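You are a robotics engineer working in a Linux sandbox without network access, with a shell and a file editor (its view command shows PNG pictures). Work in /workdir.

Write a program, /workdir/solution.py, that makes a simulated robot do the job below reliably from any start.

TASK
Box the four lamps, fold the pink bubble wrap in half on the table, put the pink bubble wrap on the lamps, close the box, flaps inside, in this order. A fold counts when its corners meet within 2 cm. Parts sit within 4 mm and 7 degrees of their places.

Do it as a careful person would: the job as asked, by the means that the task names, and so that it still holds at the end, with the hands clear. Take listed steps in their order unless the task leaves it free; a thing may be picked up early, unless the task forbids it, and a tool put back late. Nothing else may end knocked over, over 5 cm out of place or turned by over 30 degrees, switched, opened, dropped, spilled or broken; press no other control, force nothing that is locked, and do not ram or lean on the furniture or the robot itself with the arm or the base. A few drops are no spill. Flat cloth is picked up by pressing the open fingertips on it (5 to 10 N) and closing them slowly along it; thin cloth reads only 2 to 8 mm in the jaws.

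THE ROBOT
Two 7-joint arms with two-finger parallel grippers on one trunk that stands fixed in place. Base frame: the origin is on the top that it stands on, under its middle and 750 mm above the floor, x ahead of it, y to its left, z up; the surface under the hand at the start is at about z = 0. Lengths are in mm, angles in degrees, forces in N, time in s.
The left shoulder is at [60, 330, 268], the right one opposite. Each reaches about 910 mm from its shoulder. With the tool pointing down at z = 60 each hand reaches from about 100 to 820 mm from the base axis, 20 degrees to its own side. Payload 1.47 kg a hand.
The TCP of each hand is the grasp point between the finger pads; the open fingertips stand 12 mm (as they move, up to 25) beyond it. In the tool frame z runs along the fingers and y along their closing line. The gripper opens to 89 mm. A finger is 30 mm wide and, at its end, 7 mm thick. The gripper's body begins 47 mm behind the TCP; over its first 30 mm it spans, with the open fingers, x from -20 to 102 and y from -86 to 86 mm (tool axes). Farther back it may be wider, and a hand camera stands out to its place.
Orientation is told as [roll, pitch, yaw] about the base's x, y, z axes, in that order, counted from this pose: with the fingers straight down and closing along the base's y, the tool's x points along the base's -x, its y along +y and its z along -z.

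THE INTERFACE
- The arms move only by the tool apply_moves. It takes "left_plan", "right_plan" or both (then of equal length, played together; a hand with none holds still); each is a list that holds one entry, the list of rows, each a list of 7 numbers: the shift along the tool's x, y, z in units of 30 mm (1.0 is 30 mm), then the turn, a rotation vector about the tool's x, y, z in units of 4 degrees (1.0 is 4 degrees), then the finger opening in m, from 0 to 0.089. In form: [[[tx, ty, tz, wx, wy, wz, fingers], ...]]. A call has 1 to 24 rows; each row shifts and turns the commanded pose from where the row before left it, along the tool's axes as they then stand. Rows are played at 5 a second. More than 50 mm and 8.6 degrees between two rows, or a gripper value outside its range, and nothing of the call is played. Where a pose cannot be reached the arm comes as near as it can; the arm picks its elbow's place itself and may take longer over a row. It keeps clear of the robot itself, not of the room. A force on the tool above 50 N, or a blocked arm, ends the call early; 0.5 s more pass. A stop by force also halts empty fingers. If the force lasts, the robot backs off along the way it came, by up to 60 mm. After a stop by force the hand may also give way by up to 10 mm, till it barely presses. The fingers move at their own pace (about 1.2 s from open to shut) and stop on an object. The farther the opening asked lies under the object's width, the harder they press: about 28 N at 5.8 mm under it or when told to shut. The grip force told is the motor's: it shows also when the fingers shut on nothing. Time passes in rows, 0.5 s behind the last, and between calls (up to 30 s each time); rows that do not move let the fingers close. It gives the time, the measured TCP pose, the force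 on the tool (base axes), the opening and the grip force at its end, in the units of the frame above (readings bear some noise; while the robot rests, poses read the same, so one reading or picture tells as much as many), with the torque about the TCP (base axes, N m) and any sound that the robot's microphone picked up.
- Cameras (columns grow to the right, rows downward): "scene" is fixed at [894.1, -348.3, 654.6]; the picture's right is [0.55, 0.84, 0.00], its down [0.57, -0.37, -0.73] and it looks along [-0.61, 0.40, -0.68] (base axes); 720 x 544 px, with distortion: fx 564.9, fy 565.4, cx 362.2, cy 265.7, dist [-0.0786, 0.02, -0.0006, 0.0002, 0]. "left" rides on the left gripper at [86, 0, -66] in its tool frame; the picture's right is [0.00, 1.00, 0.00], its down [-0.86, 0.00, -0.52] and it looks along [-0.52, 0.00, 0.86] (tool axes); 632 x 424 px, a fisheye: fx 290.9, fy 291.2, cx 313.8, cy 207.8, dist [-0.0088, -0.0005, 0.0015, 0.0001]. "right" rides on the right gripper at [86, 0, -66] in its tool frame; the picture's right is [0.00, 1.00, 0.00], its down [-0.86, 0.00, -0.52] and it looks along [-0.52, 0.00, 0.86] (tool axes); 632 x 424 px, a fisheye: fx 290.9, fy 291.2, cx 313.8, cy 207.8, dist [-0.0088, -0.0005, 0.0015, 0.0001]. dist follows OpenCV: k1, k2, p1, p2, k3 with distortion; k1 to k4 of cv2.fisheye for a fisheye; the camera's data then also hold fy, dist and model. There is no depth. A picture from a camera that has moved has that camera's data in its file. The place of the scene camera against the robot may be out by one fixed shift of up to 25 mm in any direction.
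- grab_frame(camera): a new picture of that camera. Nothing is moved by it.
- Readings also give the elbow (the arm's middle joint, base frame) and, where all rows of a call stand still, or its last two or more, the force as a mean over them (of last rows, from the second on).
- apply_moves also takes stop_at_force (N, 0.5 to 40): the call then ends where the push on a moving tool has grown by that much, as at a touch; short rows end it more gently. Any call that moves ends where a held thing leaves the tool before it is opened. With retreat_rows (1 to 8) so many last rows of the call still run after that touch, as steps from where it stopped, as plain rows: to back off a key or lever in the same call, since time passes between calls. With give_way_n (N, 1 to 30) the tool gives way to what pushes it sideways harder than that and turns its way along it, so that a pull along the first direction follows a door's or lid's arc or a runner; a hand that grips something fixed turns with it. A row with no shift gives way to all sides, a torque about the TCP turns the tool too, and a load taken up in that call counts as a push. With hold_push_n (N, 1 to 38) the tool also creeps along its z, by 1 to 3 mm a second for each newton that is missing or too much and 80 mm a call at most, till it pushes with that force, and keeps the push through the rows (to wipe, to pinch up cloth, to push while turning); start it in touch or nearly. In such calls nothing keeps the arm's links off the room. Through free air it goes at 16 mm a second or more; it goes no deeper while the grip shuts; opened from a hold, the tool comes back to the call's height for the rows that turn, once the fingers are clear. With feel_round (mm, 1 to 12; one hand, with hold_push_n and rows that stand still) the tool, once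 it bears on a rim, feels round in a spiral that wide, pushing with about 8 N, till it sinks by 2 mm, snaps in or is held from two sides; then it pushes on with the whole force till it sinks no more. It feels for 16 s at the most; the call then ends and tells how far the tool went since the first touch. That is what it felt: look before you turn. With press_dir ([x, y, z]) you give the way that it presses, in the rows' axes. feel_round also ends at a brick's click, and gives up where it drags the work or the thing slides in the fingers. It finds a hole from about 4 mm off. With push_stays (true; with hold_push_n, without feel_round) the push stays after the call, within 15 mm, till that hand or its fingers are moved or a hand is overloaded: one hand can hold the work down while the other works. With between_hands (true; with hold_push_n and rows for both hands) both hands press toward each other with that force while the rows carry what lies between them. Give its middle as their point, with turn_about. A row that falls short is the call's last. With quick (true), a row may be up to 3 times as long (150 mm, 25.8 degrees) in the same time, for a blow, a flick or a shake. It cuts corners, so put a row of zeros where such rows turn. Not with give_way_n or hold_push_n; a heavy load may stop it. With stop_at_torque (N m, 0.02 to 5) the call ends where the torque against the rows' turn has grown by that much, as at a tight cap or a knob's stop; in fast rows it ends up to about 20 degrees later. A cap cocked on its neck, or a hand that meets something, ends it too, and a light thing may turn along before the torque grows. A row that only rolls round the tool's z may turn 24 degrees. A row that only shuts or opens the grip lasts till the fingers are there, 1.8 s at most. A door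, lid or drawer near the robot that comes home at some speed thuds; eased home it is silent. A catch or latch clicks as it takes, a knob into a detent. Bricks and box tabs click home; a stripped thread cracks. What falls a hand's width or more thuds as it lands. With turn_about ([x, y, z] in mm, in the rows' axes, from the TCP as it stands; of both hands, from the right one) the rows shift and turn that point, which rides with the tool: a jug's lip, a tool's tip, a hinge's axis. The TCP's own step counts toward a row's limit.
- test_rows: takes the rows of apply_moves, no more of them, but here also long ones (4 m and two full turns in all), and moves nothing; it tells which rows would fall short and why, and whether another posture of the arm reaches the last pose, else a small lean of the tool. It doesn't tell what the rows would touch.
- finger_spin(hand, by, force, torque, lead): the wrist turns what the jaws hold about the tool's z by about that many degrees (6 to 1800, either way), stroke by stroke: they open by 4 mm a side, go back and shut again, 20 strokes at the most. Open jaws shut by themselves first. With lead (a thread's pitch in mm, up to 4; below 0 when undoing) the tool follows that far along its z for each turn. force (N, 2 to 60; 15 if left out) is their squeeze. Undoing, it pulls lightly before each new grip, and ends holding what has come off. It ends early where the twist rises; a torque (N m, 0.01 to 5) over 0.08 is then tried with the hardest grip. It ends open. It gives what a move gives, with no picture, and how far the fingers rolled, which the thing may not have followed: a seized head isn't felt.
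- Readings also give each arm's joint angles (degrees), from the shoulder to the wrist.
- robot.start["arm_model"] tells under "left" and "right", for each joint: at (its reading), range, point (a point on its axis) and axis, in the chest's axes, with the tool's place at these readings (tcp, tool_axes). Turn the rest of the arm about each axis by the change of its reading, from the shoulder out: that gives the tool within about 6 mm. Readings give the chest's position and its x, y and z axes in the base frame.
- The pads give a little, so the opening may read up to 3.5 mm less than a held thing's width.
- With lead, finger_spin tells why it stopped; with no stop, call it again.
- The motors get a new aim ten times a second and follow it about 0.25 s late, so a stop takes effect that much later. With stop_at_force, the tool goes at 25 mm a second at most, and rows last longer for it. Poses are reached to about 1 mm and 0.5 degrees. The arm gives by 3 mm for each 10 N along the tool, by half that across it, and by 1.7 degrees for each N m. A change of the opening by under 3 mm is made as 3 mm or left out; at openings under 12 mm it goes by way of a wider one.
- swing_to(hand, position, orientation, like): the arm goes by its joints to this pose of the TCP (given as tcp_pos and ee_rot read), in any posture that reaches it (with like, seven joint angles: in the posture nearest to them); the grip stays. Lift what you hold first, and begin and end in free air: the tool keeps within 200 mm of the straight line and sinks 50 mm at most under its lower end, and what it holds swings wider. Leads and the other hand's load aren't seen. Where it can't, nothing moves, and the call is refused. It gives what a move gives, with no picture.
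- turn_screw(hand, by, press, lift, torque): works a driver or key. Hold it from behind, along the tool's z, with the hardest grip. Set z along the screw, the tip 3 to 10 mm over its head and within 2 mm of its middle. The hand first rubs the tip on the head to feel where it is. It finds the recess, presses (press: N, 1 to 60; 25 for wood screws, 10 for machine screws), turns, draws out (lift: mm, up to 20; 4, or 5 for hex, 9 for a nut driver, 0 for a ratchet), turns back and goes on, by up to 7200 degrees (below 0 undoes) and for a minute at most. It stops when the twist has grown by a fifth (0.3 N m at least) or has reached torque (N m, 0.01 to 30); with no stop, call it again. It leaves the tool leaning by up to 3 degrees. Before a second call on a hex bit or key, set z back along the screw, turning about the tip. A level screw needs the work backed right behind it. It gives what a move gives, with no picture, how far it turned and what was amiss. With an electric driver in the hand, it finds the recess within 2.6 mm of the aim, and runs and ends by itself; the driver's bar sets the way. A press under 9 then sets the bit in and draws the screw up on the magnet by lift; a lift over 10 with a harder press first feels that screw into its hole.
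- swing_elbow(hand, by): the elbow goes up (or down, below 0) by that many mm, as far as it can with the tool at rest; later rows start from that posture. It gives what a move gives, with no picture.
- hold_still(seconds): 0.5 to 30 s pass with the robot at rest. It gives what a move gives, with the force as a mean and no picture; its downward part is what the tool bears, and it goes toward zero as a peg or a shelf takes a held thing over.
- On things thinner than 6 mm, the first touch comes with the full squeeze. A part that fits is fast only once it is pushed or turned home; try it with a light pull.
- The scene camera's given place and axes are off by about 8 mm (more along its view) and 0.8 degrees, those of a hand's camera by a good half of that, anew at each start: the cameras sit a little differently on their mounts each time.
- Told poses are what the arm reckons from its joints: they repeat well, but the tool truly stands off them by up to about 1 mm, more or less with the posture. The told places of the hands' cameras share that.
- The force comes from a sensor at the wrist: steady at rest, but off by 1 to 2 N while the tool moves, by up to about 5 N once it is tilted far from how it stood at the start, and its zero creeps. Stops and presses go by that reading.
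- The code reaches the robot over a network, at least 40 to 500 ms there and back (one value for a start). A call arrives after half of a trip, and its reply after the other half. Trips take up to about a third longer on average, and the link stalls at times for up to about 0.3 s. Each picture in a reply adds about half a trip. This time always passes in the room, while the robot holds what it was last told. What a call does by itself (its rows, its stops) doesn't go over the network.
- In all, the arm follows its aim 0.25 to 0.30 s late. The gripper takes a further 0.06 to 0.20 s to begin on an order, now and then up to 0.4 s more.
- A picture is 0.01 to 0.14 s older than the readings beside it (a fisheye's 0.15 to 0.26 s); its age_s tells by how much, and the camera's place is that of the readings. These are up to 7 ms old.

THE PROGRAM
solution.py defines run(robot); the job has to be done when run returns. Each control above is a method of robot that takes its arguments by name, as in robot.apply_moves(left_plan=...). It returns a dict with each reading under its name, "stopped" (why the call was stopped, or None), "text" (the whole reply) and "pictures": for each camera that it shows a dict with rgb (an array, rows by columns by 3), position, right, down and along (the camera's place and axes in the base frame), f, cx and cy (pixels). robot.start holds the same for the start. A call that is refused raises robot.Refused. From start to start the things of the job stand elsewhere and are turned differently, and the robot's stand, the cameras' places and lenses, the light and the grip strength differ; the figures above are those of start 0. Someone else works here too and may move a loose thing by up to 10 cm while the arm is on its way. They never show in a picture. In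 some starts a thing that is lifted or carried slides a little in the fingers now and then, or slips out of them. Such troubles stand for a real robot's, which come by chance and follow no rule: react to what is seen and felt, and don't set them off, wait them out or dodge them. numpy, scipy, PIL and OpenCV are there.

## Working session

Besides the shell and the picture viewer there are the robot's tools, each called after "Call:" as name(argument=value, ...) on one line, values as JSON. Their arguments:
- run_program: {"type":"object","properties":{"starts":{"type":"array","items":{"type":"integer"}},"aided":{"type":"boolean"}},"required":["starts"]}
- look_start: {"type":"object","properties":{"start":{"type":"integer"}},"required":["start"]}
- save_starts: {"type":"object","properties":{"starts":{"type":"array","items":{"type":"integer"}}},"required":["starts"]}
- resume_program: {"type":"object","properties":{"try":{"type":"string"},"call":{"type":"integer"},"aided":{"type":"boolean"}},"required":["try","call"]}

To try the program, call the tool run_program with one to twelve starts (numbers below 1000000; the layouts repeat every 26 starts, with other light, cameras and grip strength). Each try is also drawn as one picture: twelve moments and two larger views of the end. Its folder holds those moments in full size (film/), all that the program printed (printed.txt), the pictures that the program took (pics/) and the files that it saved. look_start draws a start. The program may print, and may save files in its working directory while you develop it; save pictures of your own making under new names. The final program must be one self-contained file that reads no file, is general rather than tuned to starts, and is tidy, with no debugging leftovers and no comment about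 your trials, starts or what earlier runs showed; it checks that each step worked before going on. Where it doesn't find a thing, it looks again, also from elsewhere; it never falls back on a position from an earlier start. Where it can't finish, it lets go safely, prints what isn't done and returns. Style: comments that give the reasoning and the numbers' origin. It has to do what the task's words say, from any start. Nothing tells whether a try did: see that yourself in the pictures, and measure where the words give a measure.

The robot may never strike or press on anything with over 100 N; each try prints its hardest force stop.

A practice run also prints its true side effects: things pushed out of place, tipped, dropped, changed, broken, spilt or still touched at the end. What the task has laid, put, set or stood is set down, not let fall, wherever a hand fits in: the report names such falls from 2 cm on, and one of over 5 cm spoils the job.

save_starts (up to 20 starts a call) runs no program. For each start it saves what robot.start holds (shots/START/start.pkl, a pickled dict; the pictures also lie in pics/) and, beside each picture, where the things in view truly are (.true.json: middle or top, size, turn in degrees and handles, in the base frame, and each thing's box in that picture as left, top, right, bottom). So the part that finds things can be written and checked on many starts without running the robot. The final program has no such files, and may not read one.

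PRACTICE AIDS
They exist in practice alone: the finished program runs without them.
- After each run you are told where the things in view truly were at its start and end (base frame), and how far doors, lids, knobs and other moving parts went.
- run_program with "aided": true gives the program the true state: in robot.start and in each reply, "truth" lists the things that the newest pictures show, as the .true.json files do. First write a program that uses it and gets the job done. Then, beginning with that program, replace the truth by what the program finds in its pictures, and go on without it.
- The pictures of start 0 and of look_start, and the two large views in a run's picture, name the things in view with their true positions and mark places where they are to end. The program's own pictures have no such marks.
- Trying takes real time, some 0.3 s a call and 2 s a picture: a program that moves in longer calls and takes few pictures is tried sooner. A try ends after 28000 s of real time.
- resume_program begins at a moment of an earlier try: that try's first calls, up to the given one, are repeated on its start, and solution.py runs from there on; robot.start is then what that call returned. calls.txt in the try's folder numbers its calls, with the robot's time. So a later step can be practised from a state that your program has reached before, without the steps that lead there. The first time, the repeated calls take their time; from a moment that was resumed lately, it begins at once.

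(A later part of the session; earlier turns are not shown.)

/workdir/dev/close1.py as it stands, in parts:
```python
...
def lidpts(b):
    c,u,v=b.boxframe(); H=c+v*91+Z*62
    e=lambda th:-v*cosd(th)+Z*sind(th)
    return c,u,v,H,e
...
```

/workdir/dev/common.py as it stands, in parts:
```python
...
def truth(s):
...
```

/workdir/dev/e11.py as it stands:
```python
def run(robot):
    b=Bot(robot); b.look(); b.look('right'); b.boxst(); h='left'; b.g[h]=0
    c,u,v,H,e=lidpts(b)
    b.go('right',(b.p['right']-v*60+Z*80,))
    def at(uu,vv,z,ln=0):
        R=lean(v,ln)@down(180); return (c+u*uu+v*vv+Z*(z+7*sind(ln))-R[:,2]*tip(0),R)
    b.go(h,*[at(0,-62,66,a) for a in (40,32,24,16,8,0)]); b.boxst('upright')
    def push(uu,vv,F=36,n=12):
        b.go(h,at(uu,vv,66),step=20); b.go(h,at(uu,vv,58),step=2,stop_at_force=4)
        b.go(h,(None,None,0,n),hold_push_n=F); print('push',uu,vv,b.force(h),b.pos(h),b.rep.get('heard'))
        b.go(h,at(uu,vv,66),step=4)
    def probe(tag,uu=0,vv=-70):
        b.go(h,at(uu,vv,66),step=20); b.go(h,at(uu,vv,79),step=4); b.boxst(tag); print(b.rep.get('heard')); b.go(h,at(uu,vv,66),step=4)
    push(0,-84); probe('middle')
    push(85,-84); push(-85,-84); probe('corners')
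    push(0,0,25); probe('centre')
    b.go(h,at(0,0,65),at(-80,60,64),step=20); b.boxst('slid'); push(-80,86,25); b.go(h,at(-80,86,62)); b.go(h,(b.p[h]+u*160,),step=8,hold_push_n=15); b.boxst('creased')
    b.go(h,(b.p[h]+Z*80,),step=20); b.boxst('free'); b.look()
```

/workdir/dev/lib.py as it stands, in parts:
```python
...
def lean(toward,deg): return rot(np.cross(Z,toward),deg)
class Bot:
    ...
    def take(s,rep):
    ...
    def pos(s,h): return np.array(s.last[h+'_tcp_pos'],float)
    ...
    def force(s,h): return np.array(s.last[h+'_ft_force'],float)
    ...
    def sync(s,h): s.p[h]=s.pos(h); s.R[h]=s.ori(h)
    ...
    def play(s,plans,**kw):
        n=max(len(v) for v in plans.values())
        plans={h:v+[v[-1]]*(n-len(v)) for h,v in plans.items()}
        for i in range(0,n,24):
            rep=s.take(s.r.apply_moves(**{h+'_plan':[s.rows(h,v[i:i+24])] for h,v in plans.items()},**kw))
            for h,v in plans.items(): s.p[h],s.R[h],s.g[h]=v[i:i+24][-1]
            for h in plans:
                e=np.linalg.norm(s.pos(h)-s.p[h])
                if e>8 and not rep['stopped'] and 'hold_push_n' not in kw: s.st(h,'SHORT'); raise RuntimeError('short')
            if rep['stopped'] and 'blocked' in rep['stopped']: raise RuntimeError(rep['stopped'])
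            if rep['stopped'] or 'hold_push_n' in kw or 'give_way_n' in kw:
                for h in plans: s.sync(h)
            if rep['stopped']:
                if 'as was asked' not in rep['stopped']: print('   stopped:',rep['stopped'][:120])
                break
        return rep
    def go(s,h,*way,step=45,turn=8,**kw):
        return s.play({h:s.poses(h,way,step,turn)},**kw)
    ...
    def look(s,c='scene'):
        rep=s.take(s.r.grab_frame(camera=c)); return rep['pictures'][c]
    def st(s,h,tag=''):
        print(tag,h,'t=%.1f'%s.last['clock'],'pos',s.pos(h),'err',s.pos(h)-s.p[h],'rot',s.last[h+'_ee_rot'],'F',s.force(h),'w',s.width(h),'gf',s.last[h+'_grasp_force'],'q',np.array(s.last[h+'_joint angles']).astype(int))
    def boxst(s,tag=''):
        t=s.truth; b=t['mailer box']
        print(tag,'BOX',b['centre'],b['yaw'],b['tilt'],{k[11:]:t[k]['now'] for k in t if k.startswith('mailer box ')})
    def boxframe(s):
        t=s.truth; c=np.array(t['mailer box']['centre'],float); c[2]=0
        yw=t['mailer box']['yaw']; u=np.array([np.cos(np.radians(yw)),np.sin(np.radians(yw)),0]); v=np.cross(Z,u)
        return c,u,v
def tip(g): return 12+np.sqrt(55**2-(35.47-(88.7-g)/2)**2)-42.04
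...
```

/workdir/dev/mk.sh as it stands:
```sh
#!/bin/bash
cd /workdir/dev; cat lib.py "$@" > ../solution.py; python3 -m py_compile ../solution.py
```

```bash
cd /workdir; python3 - <<'EOF'
s=open('dev/e11.py').read()
s=s.replace("        b.go(h,at(uu,vv,66),step=4)\n    def probe","        ease(); c[:]=b.boxframe()[0]; b.go(h,at(uu,vv,66),step=4)\n    def probe")
s=s.replace("    def push(","""    def ease():
        for i in range(6):
            f=b.force(h)[2]
            if f<1.5: break
            b.go(h,(b.p[h]+Z*(f*0.25+1),),stop_at_force=40); print(' ease',b.force(h),b.pos(h))
        b.sync(h)
    def push(""")
s=s.replace("b.force(h),b.pos(h),b.rep.get('heard'))","b.force(h),b.pos(h),b.rep.get('heard')); print(b.rep['text'][:500] if uu==0 and vv<0 else '')")
open('dev/e11.py','w').write(s)
s=open('dev/lib.py').read()
s=s.replace("if e>8 and not","if e>30 and not")
open('dev/lib.py','w').write(s)
EOF
dev/mk.sh steps.py close1.py e11.py
```

```text
(no output)
```

Call:
resume_program(try="runs/018_start12", call=90, aided=true)

```text
start 12: the program ran to its end; ended at 268 s after 65 calls; force stops 0; side effects: none; picture: runs/021_start12/film.png
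truly, at the start (base frame, mm): mailer box middle [466.0, -271.0, 30.0], turned 76.0 degrees; long wrapped lamp middle [325.0, 148.0, 21.0], turned -92.0 degrees; short wrapped lamp middle [341.0, 75.0, 21.0], turned -95.0 degrees; long wrapped lamp middle [318.0, 11.0, 21.0], turned -89.0 degrees; long wrapped lamp middle [225.0, -91.0, 21.0], turned -67.0 degrees; pink bubble wrap middle [540.0, 15.0, 2.0], its own corners [[458.0, 170.0, 2.0], [457.0, -140.0, 3.0], [622.0, -140.0, 2.0], [623.0, 170.0, 2.0]], 100% lying open; table top [350.0, -50.0, 0.0], turned -90.0 degrees; lamps top [466.0, -271.0, 45.0], turned 76.0 degrees; mailer box right flap middle [497.0, -142.0, 76.0], turned to 152.1 degrees (shut 0.0, open 180.0); mailer box lid middle [292.0, -226.0, 60.0], turned to 180.9 degrees (shut 0.0, open 180.0); white weighing tray middle [295.0, 258.0, 13.0], turned -90.0 degrees; mailer box left flap middle [430.0, -403.0, 58.0], turned to 180.1 degrees (shut 0.0, open 180.0); mailer box tuck flap middle [201.0, -204.0, 74.0], turned to 68.0 degrees (shut 90.0, open 0.0); marker pen middle [460.0, 370.0, 9.0], turned -70.0 degrees; green pass sticker middle [350.0, 358.0, 1.0], turned -70.0 degrees; green pass sticker middle [300.0, 355.0, 1.0], turned -80.0 degrees
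truly, at the end (base frame, mm): mailer box middle [539.0, -157.0, 30.0], turned -2.0 degrees; long wrapped lamp middle [611.0, -160.0, 24.0], turned 0.0 degrees; short wrapped lamp middle [520.0, -158.0, 24.0], turned -3.0 degrees; long wrapped lamp middle [568.0, -158.0, 24.0], turned -3.0 degrees; long wrapped lamp middle [466.0, -156.0, 24.0], turned 2.0 degrees; pink bubble wrap middle [631.0, 54.0, 2.0], its own corners [[461.0, 96.0, 2.0], [691.0, -111.0, 3.0], [801.0, 12.0, 1.0], [571.0, 219.0, 2.0]], 100% lying open; table top [350.0, -50.0, 0.0], turned -90.0 degrees; mailer box left flap middle [476.0, -153.0, 60.0], turned to 2.0 degrees (shut 0.0, open 180.0); mailer box lid middle [539.0, -150.0, 90.0], turned to 19.0 degrees (shut 0.0, open 180.0); mailer box right flap middle [602.0, -157.0, 60.0], turned to 2.0 degrees (shut 0.0, open 180.0); mailer box tuck flap middle [535.0, -248.0, 117.0], turned to 24.4 degrees (shut 90.0, open 0.0); blue bin middle [399.0, -632.0, 65.0], turned -96.0 degrees; large bubble wrap sheet middle [411.0, -634.0, 24.0], its own corners [[285.0, -523.0, 43.0], [255.0, -714.0, 37.0], [549.0, -744.0, 39.0], [559.0, -552.0, 39.0]], 89% lying open; small bubble wrap sheet middle [407.0, -632.0, 10.0], its own corners [[272.0, -531.0, 10.0], [254.0, -702.0, 10.0], [542.0, -733.0, 10.0], [560.0, -562.0, 10.0]], 100% lying open; small bubble wrap sheet middle [417.0, -634.0, 15.0], its own corners [[281.0, -535.0, 15.0], [265.0, -706.0, 15.0], [553.0, -734.0, 14.0], [570.0, -562.0, 15.0]], 100% lying open; small bubble wrap sheet middle [399.0, -633.0, 5.0], its own corners [[262.0, -535.0, 5.0], [247.0, -706.0, 6.0], [536.0, -732.0, 5.0], [551.0, -561.0, 5.0]], 100% lying open
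truly, parts that move: mailer box right flap turns from 0 (shut) to 180 (open) degrees: 152.1 at the start, 0.9 to 152.1 on the way, 2 at the end; mailer box lid turns from 0 (shut) to 180 (open) degrees: 180.9 at the start, -0 to 180.9 on the way, 19 at the end; mailer box left flap turns from 0 (shut) to 180 (open) degrees: 180.1 at the start, 2 to 180.1 on the way, 2 at the end; mailer box tuck flap turns from 90 (shut) to 0 (open) degrees: 68 at the start, -0 to 91.4 on the way, 24.4 at the end
.4
left_tcp_pos: [380.9, -245.6, 86.5]
left_ee_rot: [1.4, 0.3, 179.7]
left_ft_force: [-5.6, 3.9, 35.4]
left_mean force: [-5.05, 3.79, 28.41]
left_moment: [0.19, 0.31, 0.02]
left_grip_width: 0.0
left_grasp_force: 22.1
left_joint angles: [66.2, 44.9, -7.8, 76.0, 6.9, 58.2, 56.7]
left_elbow: [165.1, 110.0, 439.1]
right_tcp_pos: [379.7, -365.4, 156.5]
right_ee_rot: [-0.1, -45.1, 90.1]
right_ft_force: [-0.2, 0.1, -0.4]
right_mean force: [-0.02, 0.1, -0.35]
right_moment: [0.04, -0.02, -0.02]
 ease [-0.7 -1.3 21.8] [ 381.9 -243.9   86.2]
 ease [ 2.5 -5.3 13.6] [ 381.8 -243.8   86.4]
 ease [ 2.  -4.5  9.5] [ 381.3 -242.7   86.6]
 ease [ 1.2 -3.5  6.3] [ 380.7 -240.9   86.9]
 ease [ 0.8 -2.3  3.6] [ 380.1 -240.2   86.8]
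 ease [ 0.1 -1.6  2.3] [ 379.5 -238.4   87. ]
middle BOX [380.0, -152.0, 30.0] 0.0 0 {'tuck flap': 91.1, 'lid': 5.2, 'right flap': 1.3}
None
push 85 -84 [-6.4  5.  36.4] [ 467.4 -243.5   86.2] None

 ease [-0.9  1.  22.8] [ 467.9 -240.7   86.1]
 ease [ 2.1 -3.  15.2] [ 467.8 -240.6   86.3]
 ease [ 2.4 -3.9  9.5] [ 467.7 -240.2   86.5]
 ease [ 1.4 -1.6  7.1] [ 466.8 -239.1   86.7]
 ease [ 1.9 -2.2  3.9] [ 466.3 -238.6   86.8]
 ease [ 1.6 -1.8  2.5] [ 465.9 -238.1   86.8]
push -85 -84 [-3.9  2.9 36.4] [ 295.3 -243.9   86.4] None

 ease [-2.7  4.9 25.5] [ 295.5 -239.6   86.3]
 ease [-0.5  1.8 14.6] [ 295.6 -237.7   86.3]
 ease [ 1.2 -2.9  7.9] [ 295.6 -237.6   86.6]
 ease [ 0.8 -2.5  4.4] [ 295.2 -237.1   87.1]
 ease [ 1.  -1.3  2.2] [ 294.4 -236.    87.1]
 ease [ 1.  -1.6  2.1] [ 294.2 -235.8   87.1]
corners BOX [380.0, -147.0, 30.0] 0.0 0 {'tuck flap': 91.2, 'lid': 5.3, 'right flap': 1.3}
None
push 0 0 [-4.7  7.2 24.6] [ 380.8 -152.8   86.5] None

 ease [-0.3  1.3 12.4] [ 380.8 -152.8   86.7]
 ease [ 1.6 -1.8  6.1] [ 380.7 -152.8   86.9]
 ease [ 1.5 -1.8  3.6] [ 379.9 -152.2   87.2]
 ease [ 1.1 -1.1  2. ] [ 378.9 -151.1   86.8]
 ease [ 0.2 -1.   0.5] [ 379.  -150.4   87.1]
centre BOX [382.0, -150.0, 30.0] 0.0 0 {'tuck flap': 91.4, 'lid': 5.8, 'right flap': 1.3}
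None
slid BOX [382.0, -150.0, 30.0] 0.0 0 {'tuck flap': 89.5, 'lid': 2.6, 'right flap': 1.1}
push -80 86 [-4.   6.6 24.7] [303.6 -66.4  86.2] None

 ease [-0.6  1.2 10.7] [303.5 -66.4  86.6]
 ease [ 0.7 -2.2  3.4] [302.9 -65.   86.7]
 ease [ 0.9 -1.4  2.3] [302.7 -64.8  86.8]
 ease [0.1 0.  0.6] [301.9 -63.6  87.8]
creased BOX [538.0, -157.0, 30.0] -2.0 0 {'tuck flap': 2.3, 'lid': 0.2, 'right flap': 1.0}
free BOX [539.0, -157.0, 30.0] -2.0 0 {'tuck flap': 24.4, 'lid': 19.0, 'right flap': 2.0}
```

```bash
cd /workdir; cat > dev/e11.py <<'EOF'
def run(robot):
    b=Bot(robot); b.look(); b.look('right'); b.boxst(); h='left'; b.g[h]=0
    c,u,v,H,e=lidpts(b); out=[]
    def meas(tag,s=3):
        b.take(robot.hold_still(seconds=s)); t=b.truth
        out.append('%s z%.1f L%.1f T%.1f F%s'%(tag,b.pos(h)[2],t['mailer box lid']['now'],t['mailer box tuck flap']['now'],b.last.get(h+'_mean force',b.last[h+'_ft_force'])))
    p=b.p[h].copy()
    for dz in (5,9,13,17,13,9,5,9,13,17,21,26,32,45,60,90):
        b.go(h,(p+Z*dz,),step=2 if dz<30 else 8); meas(dz)
    for dz in (45,32,90):
        b.go(h,(p+Z*dz,),step=8); meas(dz)
    print('\n'.join(out))
EOF
dev/mk.sh steps.py close1.py e11.py; python3 dev/mont.py 018 80 99 all 2 640
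```

```text
/workdir/runs/018_start12 1
```

Call:
resume_program(try="runs/018_start12", call=90, aided=true)

```text
start 12: the program ran to its end; ended at 274 s after 40 calls; force stops 0; side effects: none; picture: runs/022_start12/film.png
truly, at the start (base frame, mm): mailer box middle [466.0, -271.0, 30.0], turned 76.0 degrees; long wrapped lamp middle [325.0, 148.0, 21.0], turned -92.0 degrees; short wrapped lamp middle [341.0, 75.0, 21.0], turned -95.0 degrees; long wrapped lamp middle [318.0, 11.0, 21.0], turned -89.0 degrees; long wrapped lamp middle [225.0, -91.0, 21.0], turned -67.0 degrees; pink bubble wrap middle [540.0, 15.0, 2.0], its own corners [[458.0, 170.0, 2.0], [457.0, -140.0, 3.0], [622.0, -140.0, 2.0], [623.0, 170.0, 2.0]], 100% lying open; table top [350.0, -50.0, 0.0], turned -90.0 degrees; lamps top [466.0, -271.0, 45.0], turned 76.0 degrees; mailer box right flap middle [497.0, -142.0, 76.0], turned to 152.1 degrees (shut 0.0, open 180.0); mailer box lid middle [292.0, -226.0, 60.0], turned to 180.9 degrees (shut 0.0, open 180.0); white weighing tray middle [295.0, 258.0, 13.0], turned -90.0 degrees; mailer box left flap middle [430.0, -403.0, 58.0], turned to 180.1 degrees (shut 0.0, open 180.0); mailer box tuck flap middle [201.0, -204.0, 74.0], turned to 68.0 degrees (shut 90.0, open 0.0); marker pen middle [460.0, 370.0, 9.0], turned -70.0 degrees; green pass sticker middle [350.0, 358.0, 1.0], turned -70.0 degrees; green pass sticker middle [300.0, 355.0, 1.0], turned -80.0 degrees
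truly, at the end (base frame, mm): mailer box middle [380.0, -153.0, 30.0], turned 0.0 degrees; short wrapped lamp middle [363.0, -154.0, 24.0], turned -2.0 degrees; long wrapped lamp middle [410.0, -153.0, 24.0], turned -1.0 degrees; long wrapped lamp middle [309.0, -154.0, 24.0], turned 4.0 degrees; pink bubble wrap middle [568.0, 24.0, 2.0], its own corners [[455.0, 159.0, 2.0], [520.0, -144.0, 3.0], [681.0, -110.0, 2.0], [617.0, 193.0, 2.0]], 100% lying open; table top [350.0, -50.0, 0.0], turned -90.0 degrees; lamps top [380.0, -153.0, 45.0], turned 0.0 degrees; mailer box tuck flap middle [380.0, -237.0, 110.0], turned to 75.8 degrees (shut 90.0, open 0.0); mailer box lid middle [380.0, -145.0, 92.0], turned to 20.3 degrees (shut 0.0, open 180.0); mailer box left flap middle [318.0, -151.0, 60.0], turned to 2.1 degrees (shut 0.0, open 180.0); mailer box right flap middle [443.0, -151.0, 60.0], turned to 2.1 degrees (shut 0.0, open 180.0); blue bin middle [399.0, -632.0, 65.0], turned -96.0 degrees; small bubble wrap sheet middle [407.0, -632.0, 10.0], its own corners [[272.0, -531.0, 10.0], [254.0, -702.0, 10.0], [542.0, -733.0, 10.0], [560.0, -562.0, 10.0]], 100% lying open; large bubble wrap sheet middle [411.0, -634.0, 24.0], its own corners [[285.0, -523.0, 43.0], [255.0, -714.0, 37.0], [549.0, -744.0, 39.0], [559.0, -552.0, 39.0]], 89% lying open; small bubble wrap sheet middle [399.0, -633.0, 5.0], its own corners [[262.0, -535.0, 5.0], [247.0, -706.0, 6.0], [536.0, -732.0, 5.0], [551.0, -561.0, 5.0]], 100% lying open; small bubble wrap sheet middle [417.0, -634.0, 15.0], its own corners [[281.0, -535.0, 15.0], [265.0, -706.0, 15.0], [553.0, -734.0, 14.0], [570.0, -562.0, 15.0]], 100% lying open
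truly, parts that move: mailer box right flap turns from 0 (shut) to 180 (open) degrees: 152.1 at the start, 1 to 152.1 on the way, 2.1 at the end; mailer box lid turns from 0 (shut) to 180 (open) degrees: 180.9 at the start, -0 to 180.9 on the way, 20.3 at the end; mailer box left flap turns from 0 (shut) to 180 (open) degrees: 180.1 at the start, 2.1 to 180.1 on the way, 2.1 at the end; mailer box tuck flap turns from 90 (shut) to 0 (open) degrees: 68 at the start, 68 to 92.2 on the way, 75.8 at the end
 BOX [380.0, -153.0, 30.0] 0.0 0 {'tuck flap': 87.1, 'lid': -0.0, 'right flap': 1.0}
5 z86.6 L0.8 T87.9 F[0.34, -0.07, 0.12]
9 z90.6 L2.3 T89.2 F[0.33, -0.15, -0.05]
13 z95.1 L4.0 T90.4 F[0.32, -0.15, -0.05]
17 z98.4 L5.3 T91.1 F[0.32, -0.34, -0.04]
13 z95.3 L4.1 T90.5 F[0.39, -0.25, 0.18]
9 z91.0 L2.4 T89.3 F[0.4, -0.29, 0.21]
5 z86.6 L0.8 T87.9 F[0.42, -0.26, 0.16]
9 z91.1 L2.4 T89.3 F[0.37, -0.35, -0.07]
13 z94.5 L3.8 T90.3 F[0.36, -0.23, -0.15]
17 z98.7 L5.4 T91.2 F[0.47, -0.13, -0.16]
21 z102.9 L7.0 T91.8 F[0.38, -0.16, -0.09]
26 z107.6 L8.7 T92.2 F[0.27, -0.35, -0.05]
32 z114.0 L11.0 T76.0 F[0.26, -0.28, -0.19]
45 z126.9 L15.7 T76.0 F[0.27, -0.41, -0.18]
60 z141.9 L20.3 T75.9 F[0.29, -0.33, -0.16]
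90 z172.0 L20.3 T75.9 F[0.4, -0.29, -0.08]
45 z126.9 L15.7 T75.9 F[0.26, -0.22, 0.02]
32 z114.2 L11.1 T75.8 F[0.28, -0.3, 0.09]
90 z171.4 L20.3 T75.8 F[0.39, -0.19, -0.31]
```

View /workdir/dev/a.png

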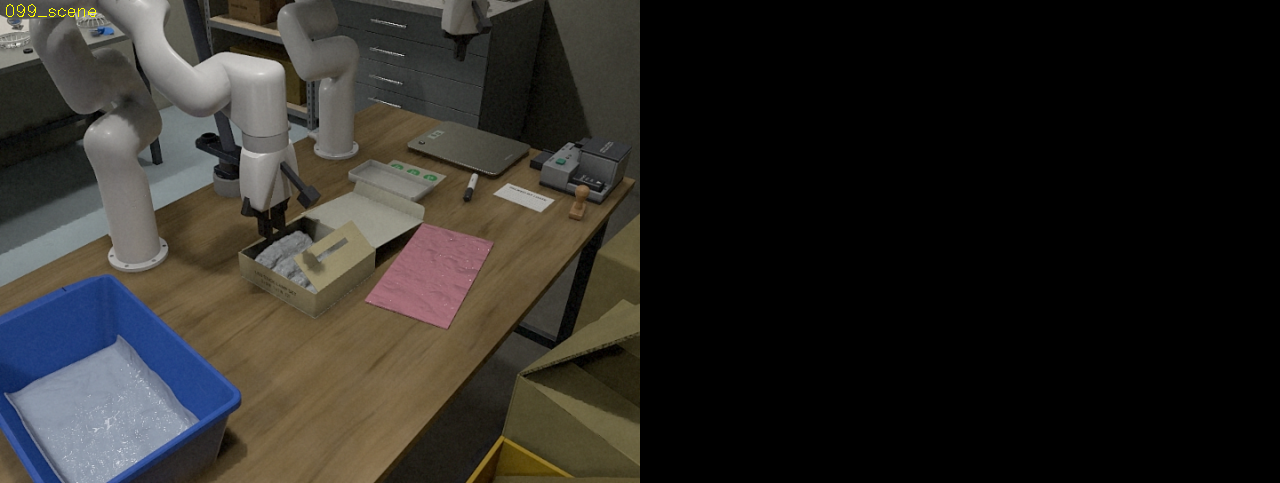

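```bash
cd /workdir; cat > dev/e11.py <<'EOF'
def run(robot):
    b=Bot(robot); b.look(); b.look('right'); b.boxst(); b.g['left']=0; b.g['right']=80
    c,u,v,H,e=lidpts(b); RR=b.R['right']; g=80
    lead=RR[:,2]*tip(g)+RR[:,0]*15*np.sign(RR[2,0])
    q=c+Z*73-lead; p=b.p['left'].copy(); RL=b.R['left']
    b.go('right',(q-v*110,),(q-v*100,)); b.boxst()
    R=[(q+v*a,RR,g) for a in (-90,-85,-85,-85,-85,-105,-125)]
    L=[(p-Z*a,RL,0) for a in (0,0,5,12,16,22,30)]
    b.play({'right':R,'left':L}); b.boxst('in')
    b.go('left',(p-Z*40,),step=2,stop_at_force=3); b.boxst('down'); p=b.p['left'].copy()
    for t in (0.5,10,20):
        b.take(robot.hold_still(seconds=t)); b.go('left',(p+Z*17,),step=4); b.boxst('after %d'%t); b.take(robot.hold_still(seconds=2)); b.boxst(); b.go('left',(p,),step=4)
    b.go('left',(p+Z*80,),step=8); b.boxst('free')
    for i in range(3): b.take(robot.hold_still(seconds=10)); b.boxst()
EOF
dev/mk.sh steps.py close1.py e11.py
```

```text
(no output)
```

Call:
resume_program(try="runs/018_start12", call=85, aided=true)

```text
start 12: the program ran to its end; ended at 265 s after 21 calls; force stops 0; side effects: none; picture: runs/023_start12/film.png
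truly, at the start (base frame, mm): mailer box middle [466.0, -271.0, 30.0], turned 76.0 degrees; long wrapped lamp middle [325.0, 148.0, 21.0], turned -92.0 degrees; short wrapped lamp middle [341.0, 75.0, 21.0], turned -95.0 degrees; long wrapped lamp middle [318.0, 11.0, 21.0], turned -89.0 degrees; long wrapped lamp middle [225.0, -91.0, 21.0], turned -67.0 degrees; pink bubble wrap middle [540.0, 15.0, 2.0], its own corners [[458.0, 170.0, 2.0], [457.0, -140.0, 3.0], [622.0, -140.0, 2.0], [623.0, 170.0, 2.0]], 100% lying open; table top [350.0, -50.0, 0.0], turned -90.0 degrees; lamps top [466.0, -271.0, 45.0], turned 76.0 degrees; mailer box right flap middle [497.0, -142.0, 76.0], turned to 152.1 degrees (shut 0.0, open 180.0); mailer box lid middle [292.0, -226.0, 60.0], turned to 180.9 degrees (shut 0.0, open 180.0); white weighing tray middle [295.0, 258.0, 13.0], turned -90.0 degrees; mailer box left flap middle [430.0, -403.0, 58.0], turned to 180.1 degrees (shut 0.0, open 180.0); mailer box tuck flap middle [201.0, -204.0, 74.0], turned to 68.0 degrees (shut 90.0, open 0.0); marker pen middle [460.0, 370.0, 9.0], turned -70.0 degrees; green pass sticker middle [350.0, 358.0, 1.0], turned -70.0 degrees; green pass sticker middle [300.0, 355.0, 1.0], turned -80.0 degrees
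truly, at the end (base frame, mm): mailer box middle [380.0, -153.0, 30.0], turned 0.0 degrees; short wrapped lamp middle [363.0, -154.0, 24.0], turned -2.0 degrees; long wrapped lamp middle [410.0, -153.0, 24.0], turned -1.0 degrees; long wrapped lamp middle [309.0, -154.0, 24.0], turned 3.0 degrees; pink bubble wrap middle [568.0, 24.0, 2.0], its own corners [[455.0, 159.0, 2.0], [520.0, -144.0, 3.0], [681.0, -110.0, 2.0], [617.0, 193.0, 2.0]], 100% lying open; table top [350.0, -50.0, 0.0], turned -90.0 degrees; mailer box tuck flap middle [380.0, -238.0, 106.0], turned to 76.6 degrees (shut 90.0, open 0.0); mailer box lid middle [380.0, -146.0, 91.0], turned to 19.1 degrees (shut 0.0, open 180.0); mailer box left flap middle [318.0, -151.0, 60.0], turned to 2.0 degrees (shut 0.0, open 180.0); mailer box right flap middle [443.0, -151.0, 60.0], turned to 2.0 degrees (shut 0.0, open 180.0); blue bin middle [399.0, -632.0, 65.0], turned -96.0 degrees; small bubble wrap sheet middle [407.0, -632.0, 10.0], its own corners [[272.0, -531.0, 10.0], [254.0, -702.0, 10.0], [542.0, -733.0, 10.0], [560.0, -562.0, 10.0]], 100% lying open; large bubble wrap sheet middle [411.0, -634.0, 24.0], its own corners [[285.0, -523.0, 43.0], [255.0, -714.0, 37.0], [549.0, -744.0, 39.0], [559.0, -552.0, 39.0]], 89% lying open; small bubble wrap sheet middle [399.0, -633.0, 5.0], its own corners [[262.0, -535.0, 5.0], [247.0, -706.0, 6.0], [536.0, -732.0, 5.0], [551.0, -561.0, 5.0]], 100% lying open; small bubble wrap sheet middle [417.0, -634.0, 15.0], its own corners [[281.0, -535.0, 15.0], [265.0, -706.0, 15.0], [553.0, -734.0, 14.0], [570.0, -562.0, 15.0]], 100% lying open
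truly, parts that move: mailer box right flap turns from 0 (shut) to 180 (open) degrees: 152.1 at the start, 0.4 to 152.1 on the way, 2 at the end; mailer box lid turns from 0 (shut) to 180 (open) degrees: 180.9 at the start, -0 to 187.3 on the way, 19.1 at the end; mailer box left flap turns from 0 (shut) to 180 (open) degrees: 180.1 at the start, -0 to 180.1 on the way, 2 at the end; mailer box tuck flap turns from 90 (shut) to 0 (open) degrees: 68 at the start, 68 to 91.8 on the way, 76.6 at the end; parcel scale tare button slides from 0 (shut) to 2 (open) mm: -0 at the start, -0 to -0 on the way, -0 at the end
 BOX [380.0, -154.0, 30.0] 0.0 0 {'tuck flap': 72.7, 'lid': 12.4, 'left flap': 1.6, 'right flap': 1.6}
 BOX [380.0, -154.0, 30.0] 0.0 0 {'tuck flap': 72.6, 'lid': 12.4, 'left flap': 1.6, 'right flap': 1.6}
in BOX [380.0, -153.0, 30.0] 0.0 0 {'tuck flap': 87.7, 'lid': 0.5, 'left flap': 1.0, 'right flap': 1.0}
down BOX [380.0, -154.0, 30.0] 0.0 0 {'tuck flap': 87.1, 'lid': -0.0, 'left flap': 1.0, 'right flap': 1.0}
after 0 BOX [380.0, -154.0, 30.0] 0.0 0 {'tuck flap': 91.7, 'lid': 6.5, 'left flap': 1.3, 'right flap': 1.3}
 BOX [380.0, -154.0, 30.0] 0.0 0 {'tuck flap': 91.7, 'lid': 6.6, 'left flap': 1.3, 'right flap': 1.3}
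after 10 BOX [380.0, -153.0, 30.0] 0.0 0 {'tuck flap': 91.7, 'lid': 6.4, 'left flap': 1.3, 'right flap': 1.3}
 BOX [380.0, -153.0, 30.0] 0.0 0 {'tuck flap': 91.8, 'lid': 6.7, 'left flap': 1.3, 'right flap': 1.3}
after 20 BOX [380.0, -153.0, 30.0] 0.0 0 {'tuck flap': 91.7, 'lid': 6.6, 'left flap': 1.3, 'right flap': 1.3}
 BOX [380.0, -153.0, 30.0] 0.0 0 {'tuck flap': 91.7, 'lid': 6.5, 'left flap': 1.3, 'right flap': 1.3}
free BOX [380.0, -153.0, 30.0] 0.0 0 {'tuck flap': 76.6, 'lid': 19.1, 'left flap': 2.0, 'right flap': 2.0}
 BOX [380.0, -153.0, 30.0] 0.0 0 {'tuck flap': 76.6, 'lid': 19.1, 'left flap': 2.0, 'right flap': 2.0}
 BOX [380.0, -153.0, 30.0] 0.0 0 {'tuck flap': 76.6, 'lid': 19.1, 'left flap': 2.0, 'right flap': 2.0}
 BOX [380.0, -153.0, 30.0] 0.0 0 {'tuck flap': 76.6, 'lid': 19.1, 'left flap': 2.0, 'right flap': 2.0}
```

```bash
cd /workdir; cat > dev/e11.py <<'EOF'
def run(robot):
    b=Bot(robot); b.look(); b.look('right'); b.boxst(); b.g['left']=0; b.g['right']=80
    c,u,v,H,e=lidpts(b); RR=b.R['right']; g=80
    lead=RR[:,2]*tip(g)+RR[:,0]*15*np.sign(RR[2,0])
    q=c+Z*73-lead; p=b.p['left'].copy(); RL=b.R['left']
    b.go('right',(q-v*135+Z*14,)); b.go('left',(p-Z*26,),step=6)
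    while b.truth['mailer box tuck flap']['now']>24: b.go('left',(b.p['left']-Z*1,)); b.boxst()
    b.take(robot.hold_still(seconds=20)); b.go('left',(p,),step=6); b.boxst('bent')
    b.go('right',(q-v*112+Z*14,)); b.boxst()
    b.go('right',(q-v*98+Z*4,),(q-v*85,),step=5); b.boxst('pushed')
    R=[(q+v*a,RR,g) for a in (-85,-85,-85,-105,-125)]
    L=[(p-Z*a,RL,0) for a in (5,12,16,22,30)]
    b.play({'right':R,'left':L}); b.boxst('in')
    b.go('left',(p-Z*40,),step=2,stop_at_force=3); b.boxst('down'); p=b.p['left'].copy()
    for t in (0.5,10,20):
        b.take(robot.hold_still(seconds=t)); b.go('left',(p+Z*17,),step=4); b.boxst('after %d'%t); b.take(robot.hold_still(seconds=2)); b.boxst(); b.go('left',(p,),step=4)
    b.go('left',(p+Z*80,),step=8); b.boxst('free')
    for i in range(3): b.take(robot.hold_still(seconds=10)); b.boxst()
EOF
sed -i "s/print(tag,'BOX',b\['centre'\],b\['yaw'\],b\['tilt'\],{k\[11:\]:t\[k\]\['now'\] for k in t if k.startswith('mailer box ')})/print(tag,'BOX %d %d %d'%(*b['centre'][:2],b['yaw']),' '.join('%s%.1f'%(k[11:13],t[k]['now']) for k in sorted(t) if k.startswith('mailer box ')))/" dev/lib.py
dev/mk.sh steps.py close1.py e11.py
```

```text
(no output)
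```

Call:
resume_program(try="runs/018_start12", call=85, aided=true)

```text
start 12: the program ran to its end; ended at 294 s after 30 calls; force stops 0; side effects: none; picture: runs/024_start12/film.png
truly, at the start (base frame, mm): mailer box middle [466.0, -271.0, 30.0], turned 76.0 degrees; long wrapped lamp middle [325.0, 148.0, 21.0], turned -92.0 degrees; short wrapped lamp middle [341.0, 75.0, 21.0], turned -95.0 degrees; long wrapped lamp middle [318.0, 11.0, 21.0], turned -89.0 degrees; long wrapped lamp middle [225.0, -91.0, 21.0], turned -67.0 degrees; pink bubble wrap middle [540.0, 15.0, 2.0], its own corners [[458.0, 170.0, 2.0], [457.0, -140.0, 3.0], [622.0, -140.0, 2.0], [623.0, 170.0, 2.0]], 100% lying open; table top [350.0, -50.0, 0.0], turned -90.0 degrees; lamps top [466.0, -271.0, 45.0], turned 76.0 degrees; mailer box right flap middle [497.0, -142.0, 76.0], turned to 152.1 degrees (shut 0.0, open 180.0); mailer box lid middle [292.0, -226.0, 60.0], turned to 180.9 degrees (shut 0.0, open 180.0); white weighing tray middle [295.0, 258.0, 13.0], turned -90.0 degrees; mailer box left flap middle [430.0, -403.0, 58.0], turned to 180.1 degrees (shut 0.0, open 180.0); mailer box tuck flap middle [201.0, -204.0, 74.0], turned to 68.0 degrees (shut 90.0, open 0.0); marker pen middle [460.0, 370.0, 9.0], turned -70.0 degrees; green pass sticker middle [350.0, 358.0, 1.0], turned -70.0 degrees; green pass sticker middle [300.0, 355.0, 1.0], turned -80.0 degrees
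truly, at the end (base frame, mm): mailer box middle [380.0, -153.0, 30.0], turned 0.0 degrees; pink bubble wrap middle [568.0, 24.0, 2.0], its own corners [[455.0, 159.0, 2.0], [520.0, -144.0, 3.0], [681.0, -110.0, 2.0], [617.0, 193.0, 2.0]], 100% lying open; lamps top [380.0, -153.0, 45.0], turned 0.0 degrees; mailer box tuck flap middle [380.0, -240.0, 46.0], turned to 87.2 degrees (shut 90.0, open 0.0); mailer box lid middle [380.0, -151.0, 62.0], turned to 0.1 degrees (shut 0.0, open 180.0); mailer box right flap middle [443.0, -151.0, 59.0], turned to 1.0 degrees (shut 0.0, open 180.0); blue bin middle [399.0, -632.0, 65.0], turned -96.0 degrees; small bubble wrap sheet middle [407.0, -632.0, 10.0], its own corners [[272.0, -531.0, 10.0], [254.0, -702.0, 10.0], [542.0, -733.0, 10.0], [560.0, -562.0, 10.0]], 100% lying open; large bubble wrap sheet middle [411.0, -634.0, 24.0], its own corners [[285.0, -523.0, 43.0], [255.0, -714.0, 37.0], [549.0, -744.0, 39.0], [559.0, -552.0, 39.0]], 89% lying open; small bubble wrap sheet middle [399.0, -633.0, 5.0], its own corners [[262.0, -535.0, 5.0], [247.0, -706.0, 6.0], [536.0, -732.0, 5.0], [551.0, -561.0, 5.0]], 100% lying open; small bubble wrap sheet middle [417.0, -634.0, 15.0], its own corners [[281.0, -535.0, 15.0], [265.0, -706.0, 15.0], [553.0, -734.0, 14.0], [570.0, -562.0, 15.0]], 100% lying open
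truly, parts that move: mailer box right flap turns from 0 (shut) to 180 (open) degrees: 152.1 at the start, 1 to 152.1 on the way, 1 at the end; mailer box lid turns from 0 (shut) to 180 (open) degrees: 180.9 at the start, -0 to 180.9 on the way, 0.1 at the end; mailer box left flap turns from 0 (shut) to 180 (open) degrees: 180.1 at the start, 1 to 180.1 on the way, 1 at the end; mailer box tuck flap turns from 90 (shut) to 0 (open) degrees: 68 at the start, 19.5 to 95 on the way, 87.2 at the end
 BOX 380 -154 0 le1.6 li12.4 ri1.6 tu72.7
 BOX 380 -154 0 le1.1 li1.8 ri1.1 tu45.0
 BOX 380 -154 0 le1.1 li1.4 ri1.1 tu37.6
 BOX 380 -154 0 le1.0 li1.1 ri1.0 tu29.7
 BOX 380 -154 0 le1.0 li0.7 ri1.0 tu20.1
bent BOX 380 -154 0 le1.6 li12.3 ri1.6 tu40.5
 BOX 380 -154 0 le1.6 li12.3 ri1.6 tu40.5
pushed BOX 380 -153 0 le1.6 li12.2 ri1.6 tu95.0
in BOX 380 -153 0 le1.0 li0.5 ri1.0 tu87.6
down BOX 380 -153 0 le1.0 li-0.0 ri1.0 tu87.1
after 0 BOX 380 -153 0 le1.3 li6.5 ri1.3 tu91.7
 BOX 380 -153 0 le1.3 li6.5 ri1.3 tu91.7
after 10 BOX 380 -153 0 le1.3 li5.1 ri1.3 tu91.1
 BOX 380 -153 0 le1.3 li5.1 ri1.3 tu91.1
after 20 BOX 380 -153 0 le1.1 li1.4 ri1.1 tu88.4
 BOX 380 -153 0 le1.1 li1.4 ri1.1 tu88.4
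free BOX 380 -153 0 le1.0 li0.1 ri1.0 tu87.2
 BOX 380 -153 0 le1.0 li0.1 ri1.0 tu87.2
 BOX 380 -153 0 le1.0 li0.1 ri1.0 tu87.2
 BOX 380 -153 0 le1.0 li0.1 ri1.0 tu87.2
```

```bash
cd /workdir; cat > dev/e11.py <<'EOF'
def run(robot):
    b=Bot(robot); b.look(); b.look('right'); b.boxst(); b.g['left']=0; b.g['right']=80
    c,u,v,H,e=lidpts(b); RR=b.R['right']; g=80
    lead=RR[:,2]*tip(g)+RR[:,0]*15*np.sign(RR[2,0])
    q=c+Z*73-lead; p=b.p['left'].copy(); RL=b.R['left']
    b.go('right',(q-v*135+Z*14,)); b.go('left',(p-Z*22,),step=6)
    b.go('left',(p-Z*40,),step=2,stop_at_force=6); b.boxst('flat'); b.st('left'); print(p)
    b.go('left',(p,),step=12); b.boxst('bent'); b.look('right')
    b.go('right',(q-v*116+Z*17,)); b.boxst()
    R=[(q+v*a+Z*z,RR,g) for a,z in ((-110,13),(-104,9),(-98,5),(-92,2),(-87,0),(-84,0),(-84,0),(-84,0),(-84,0),(-105,0),(-125,0))]
    L=[(p-Z*a,RL,0) for a in (0,0,0,0,0,0,5,12,16,22,30)]
    b.play({'right':R,'left':L}); b.boxst('in'); b.look('right')
    b.go('left',(p-Z*40,),step=2,stop_at_force=3); b.boxst('down'); b.st('left'); p=b.p['left'].copy()
    for t in (20,10,10,10):
        b.take(robot.hold_still(seconds=t)); b.go('left',(p+Z*14,),step=7); b.boxst('after %d'%t); b.go('left',(p,),step=7)
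    b.go('left',(p+Z*80,),step=8); b.boxst('free'); b.look('right')
    for i in range(5): b.take(robot.hold_still(seconds=30)); b.boxst()
EOF
dev/mk.sh steps.py close1.py e11.py
```

```text
(no output)
```

Call:
resume_program(try="runs/018_start12", call=85, aided=true)

```text
start 12: the program ran to its end; ended at 403 s after 30 calls; force stops 0; side effects: none; picture: runs/025_start12/film.png
truly, at the start (base frame, mm): mailer box middle [466.0, -271.0, 30.0], turned 76.0 degrees; long wrapped lamp middle [325.0, 148.0, 21.0], turned -92.0 degrees; short wrapped lamp middle [341.0, 75.0, 21.0], turned -95.0 degrees; long wrapped lamp middle [318.0, 11.0, 21.0], turned -89.0 degrees; long wrapped lamp middle [225.0, -91.0, 21.0], turned -67.0 degrees; pink bubble wrap middle [540.0, 15.0, 2.0], its own corners [[458.0, 170.0, 2.0], [457.0, -140.0, 3.0], [622.0, -140.0, 2.0], [623.0, 170.0, 2.0]], 100% lying open; table top [350.0, -50.0, 0.0], turned -90.0 degrees; lamps top [466.0, -271.0, 45.0], turned 76.0 degrees; mailer box right flap middle [497.0, -142.0, 76.0], turned to 152.1 degrees (shut 0.0, open 180.0); mailer box lid middle [292.0, -226.0, 60.0], turned to 180.9 degrees (shut 0.0, open 180.0); white weighing tray middle [295.0, 258.0, 13.0], turned -90.0 degrees; mailer box left flap middle [430.0, -403.0, 58.0], turned to 180.1 degrees (shut 0.0, open 180.0); mailer box tuck flap middle [201.0, -204.0, 74.0], turned to 68.0 degrees (shut 90.0, open 0.0); marker pen middle [460.0, 370.0, 9.0], turned -70.0 degrees; green pass sticker middle [350.0, 358.0, 1.0], turned -70.0 degrees; green pass sticker middle [300.0, 355.0, 1.0], turned -80.0 degrees
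truly, at the end (base frame, mm): mailer box middle [380.0, -149.0, 30.0], turned 0.0 degrees; long wrapped lamp middle [453.0, -150.0, 24.0], turned 2.0 degrees; short wrapped lamp middle [362.0, -150.0, 24.0], turned -1.0 degrees; long wrapped lamp middle [410.0, -150.0, 24.0], turned -1.0 degrees; long wrapped lamp middle [308.0, -150.0, 24.0], turned 4.0 degrees; pink bubble wrap middle [568.0, 24.0, 2.0], its own corners [[455.0, 159.0, 2.0], [520.0, -144.0, 3.0], [681.0, -110.0, 2.0], [617.0, 193.0, 2.0]], 100% lying open; mailer box tuck flap middle [380.0, -240.0, 117.0], turned to 22.1 degrees (shut 90.0, open 0.0); mailer box lid middle [380.0, -142.0, 90.0], turned to 18.9 degrees (shut 0.0, open 180.0); mailer box left flap middle [317.0, -147.0, 60.0], turned to 2.0 degrees (shut 0.0, open 180.0); mailer box right flap middle [443.0, -146.0, 60.0], turned to 2.0 degrees (shut 0.0, open 180.0); blue bin middle [399.0, -632.0, 65.0], turned -96.0 degrees; small bubble wrap sheet middle [407.0, -632.0, 10.0], its own corners [[272.0, -531.0, 10.0], [254.0, -702.0, 10.0], [542.0, -733.0, 10.0], [560.0, -562.0, 10.0]], 100% lying open; large bubble wrap sheet middle [411.0, -634.0, 24.0], its own corners [[285.0, -523.0, 43.0], [255.0, -714.0, 37.0], [549.0, -744.0, 39.0], [559.0, -552.0, 39.0]], 89% lying open; small bubble wrap sheet middle [399.0, -633.0, 5.0], its own corners [[262.0, -535.0, 5.0], [247.0, -706.0, 6.0], [536.0, -732.0, 5.0], [551.0, -561.0, 5.0]], 100% lying open; small bubble wrap sheet middle [417.0, -634.0, 15.0], its own corners [[281.0, -535.0, 15.0], [265.0, -706.0, 15.0], [553.0, -734.0, 14.0], [570.0, -562.0, 15.0]], 100% lying open
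truly, parts that move: mailer box right flap turns from 0 (shut) to 180 (open) degrees: 152.1 at the start, 1 to 152.1 on the way, 2 at the end; mailer box lid turns from 0 (shut) to 180 (open) degrees: 180.9 at the start, 0.1 to 180.9 on the way, 18.9 at the end; mailer box left flap turns from 0 (shut) to 180 (open) degrees: 180.1 at the start, 1 to 180.1 on the way, 2 at the end; mailer box tuck flap turns from 90 (shut) to 0 (open) degrees: 68 at the start, -0 to 72.7 on the way, 22.1 at the end
 BOX 380 -154 0 le1.6 li12.4 ri1.6 tu72.7
flat BOX 380 -154 0 le1.0 li0.1 ri1.0 tu-0.0
 left t=180.5 pos [ 379.4 -196.6   84.4] err [0. 0. 0.] rot [40.1, 0.0, -180.0] F [0.6 0.  1.4] w 0.0 gf 22.8 q [ 27  31  33 116  59   7  -5]
[ 379.4 -196.8  116.3]
bent BOX 380 -154 0 le1.6 li12.3 ri1.6 tu25.2
 BOX 380 -154 0 le1.6 li12.3 ri1.6 tu25.2
in BOX 380 -149 0 le1.0 li0.5 ri1.0 tu8.1
down BOX 380 -149 0 le1.0 li0.1 ri1.0 tu0.0
 left t=186.8 pos [ 379.6 -196.8   84.7] err [0. 0. 0.] rot [40.1, 0.0, -180.0] F [ 0.5 -0.2  0.7] w 0.0 gf 22.8 q [ 27  31  33 116  59   7  -5]
after 20 BOX 380 -149 0 le1.0 li5.2 ri1.3 tu21.4
after 10 BOX 380 -149 0 le1.0 li5.2 ri1.3 tu21.4
after 10 BOX 380 -149 0 le1.0 li5.3 ri1.3 tu21.6
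after 10 BOX 380 -149 0 le1.0 li5.3 ri1.3 tu21.5
free BOX 380 -149 0 le1.0 li18.9 ri2.0 tu22.1
 BOX 380 -149 0 le2.0 li18.9 ri2.0 tu22.1
 BOX 380 -149 0 le2.0 li18.9 ri2.0 tu22.1
 BOX 380 -149 0 le2.0 li18.9 ri2.0 tu22.1
 BOX 380 -149 0 le2.0 li18.9 ri2.0 tu22.1
 BOX 380 -149 0 le2.0 li18.9 ri2.0 tu22.1
```

```bash
cd /workdir; cat > dev/e11.py <<'EOF'
def run(robot):
    b=Bot(robot); b.look(); b.look('right'); b.boxst(); b.g['left']=0; b.g['right']=80
    c,u,v,H,e=lidpts(b); RR=lean(-v,10)@b.R['right']; g=80
    lead=RR[:,2]*tip(g)+RR[:,0]*15*np.sign(RR[2,0])
    Q=lambda vv,z: c+v*vv+Z*z-lead
    p=b.p['left'].copy(); RL=b.R['left']
    b.go('right',(Q(-135,106),RR)); b.go('left',(p-Z*22,),step=6)
    b.go('left',(p-Z*40,),step=2,stop_at_force=6); b.boxst('flat')
    b.take(robot.hold_still(seconds=15))
    b.go('left',(p,),step=12); b.boxst('bent'); b.look('right')
    for w in ((-110,106),(-104,103),(-102,95),(-99,88),(-94,81),(-89,76)):
        b.go('right',(Q(*w),),step=5); b.boxst(w); print(b.force('right'))
    R=[(Q(a,z),RR,g) for a,z in ((-84,73),(-84,73),(-84,73),(-84,73),(-105,73),(-125,73))]
    L=[(p-Z*a,RL,0) for a in (0,5,12,16,22,30)]
    b.play({'right':R,'left':L}); b.boxst('in'); b.look('right')
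    b.go('left',(p-Z*40,),step=2,stop_at_force=3); b.boxst('down'); p=b.p['left'].copy()
    for t in (1,5,5,5,10,10,10,20,30,30,1,1):
        b.take(robot.hold_still(seconds=t)); b.go('left',(p+Z*14,),step=7); b.boxst('after %d'%t); b.go('left',(p,),step=7)
    b.go('left',(p+Z*80,),step=8); b.boxst('free'); b.look('right')
    for i in range(2): b.take(robot.hold_still(seconds=30)); b.boxst()
EOF
dev/mk.sh steps.py close1.py e11.py
```

```text
(no output)
```

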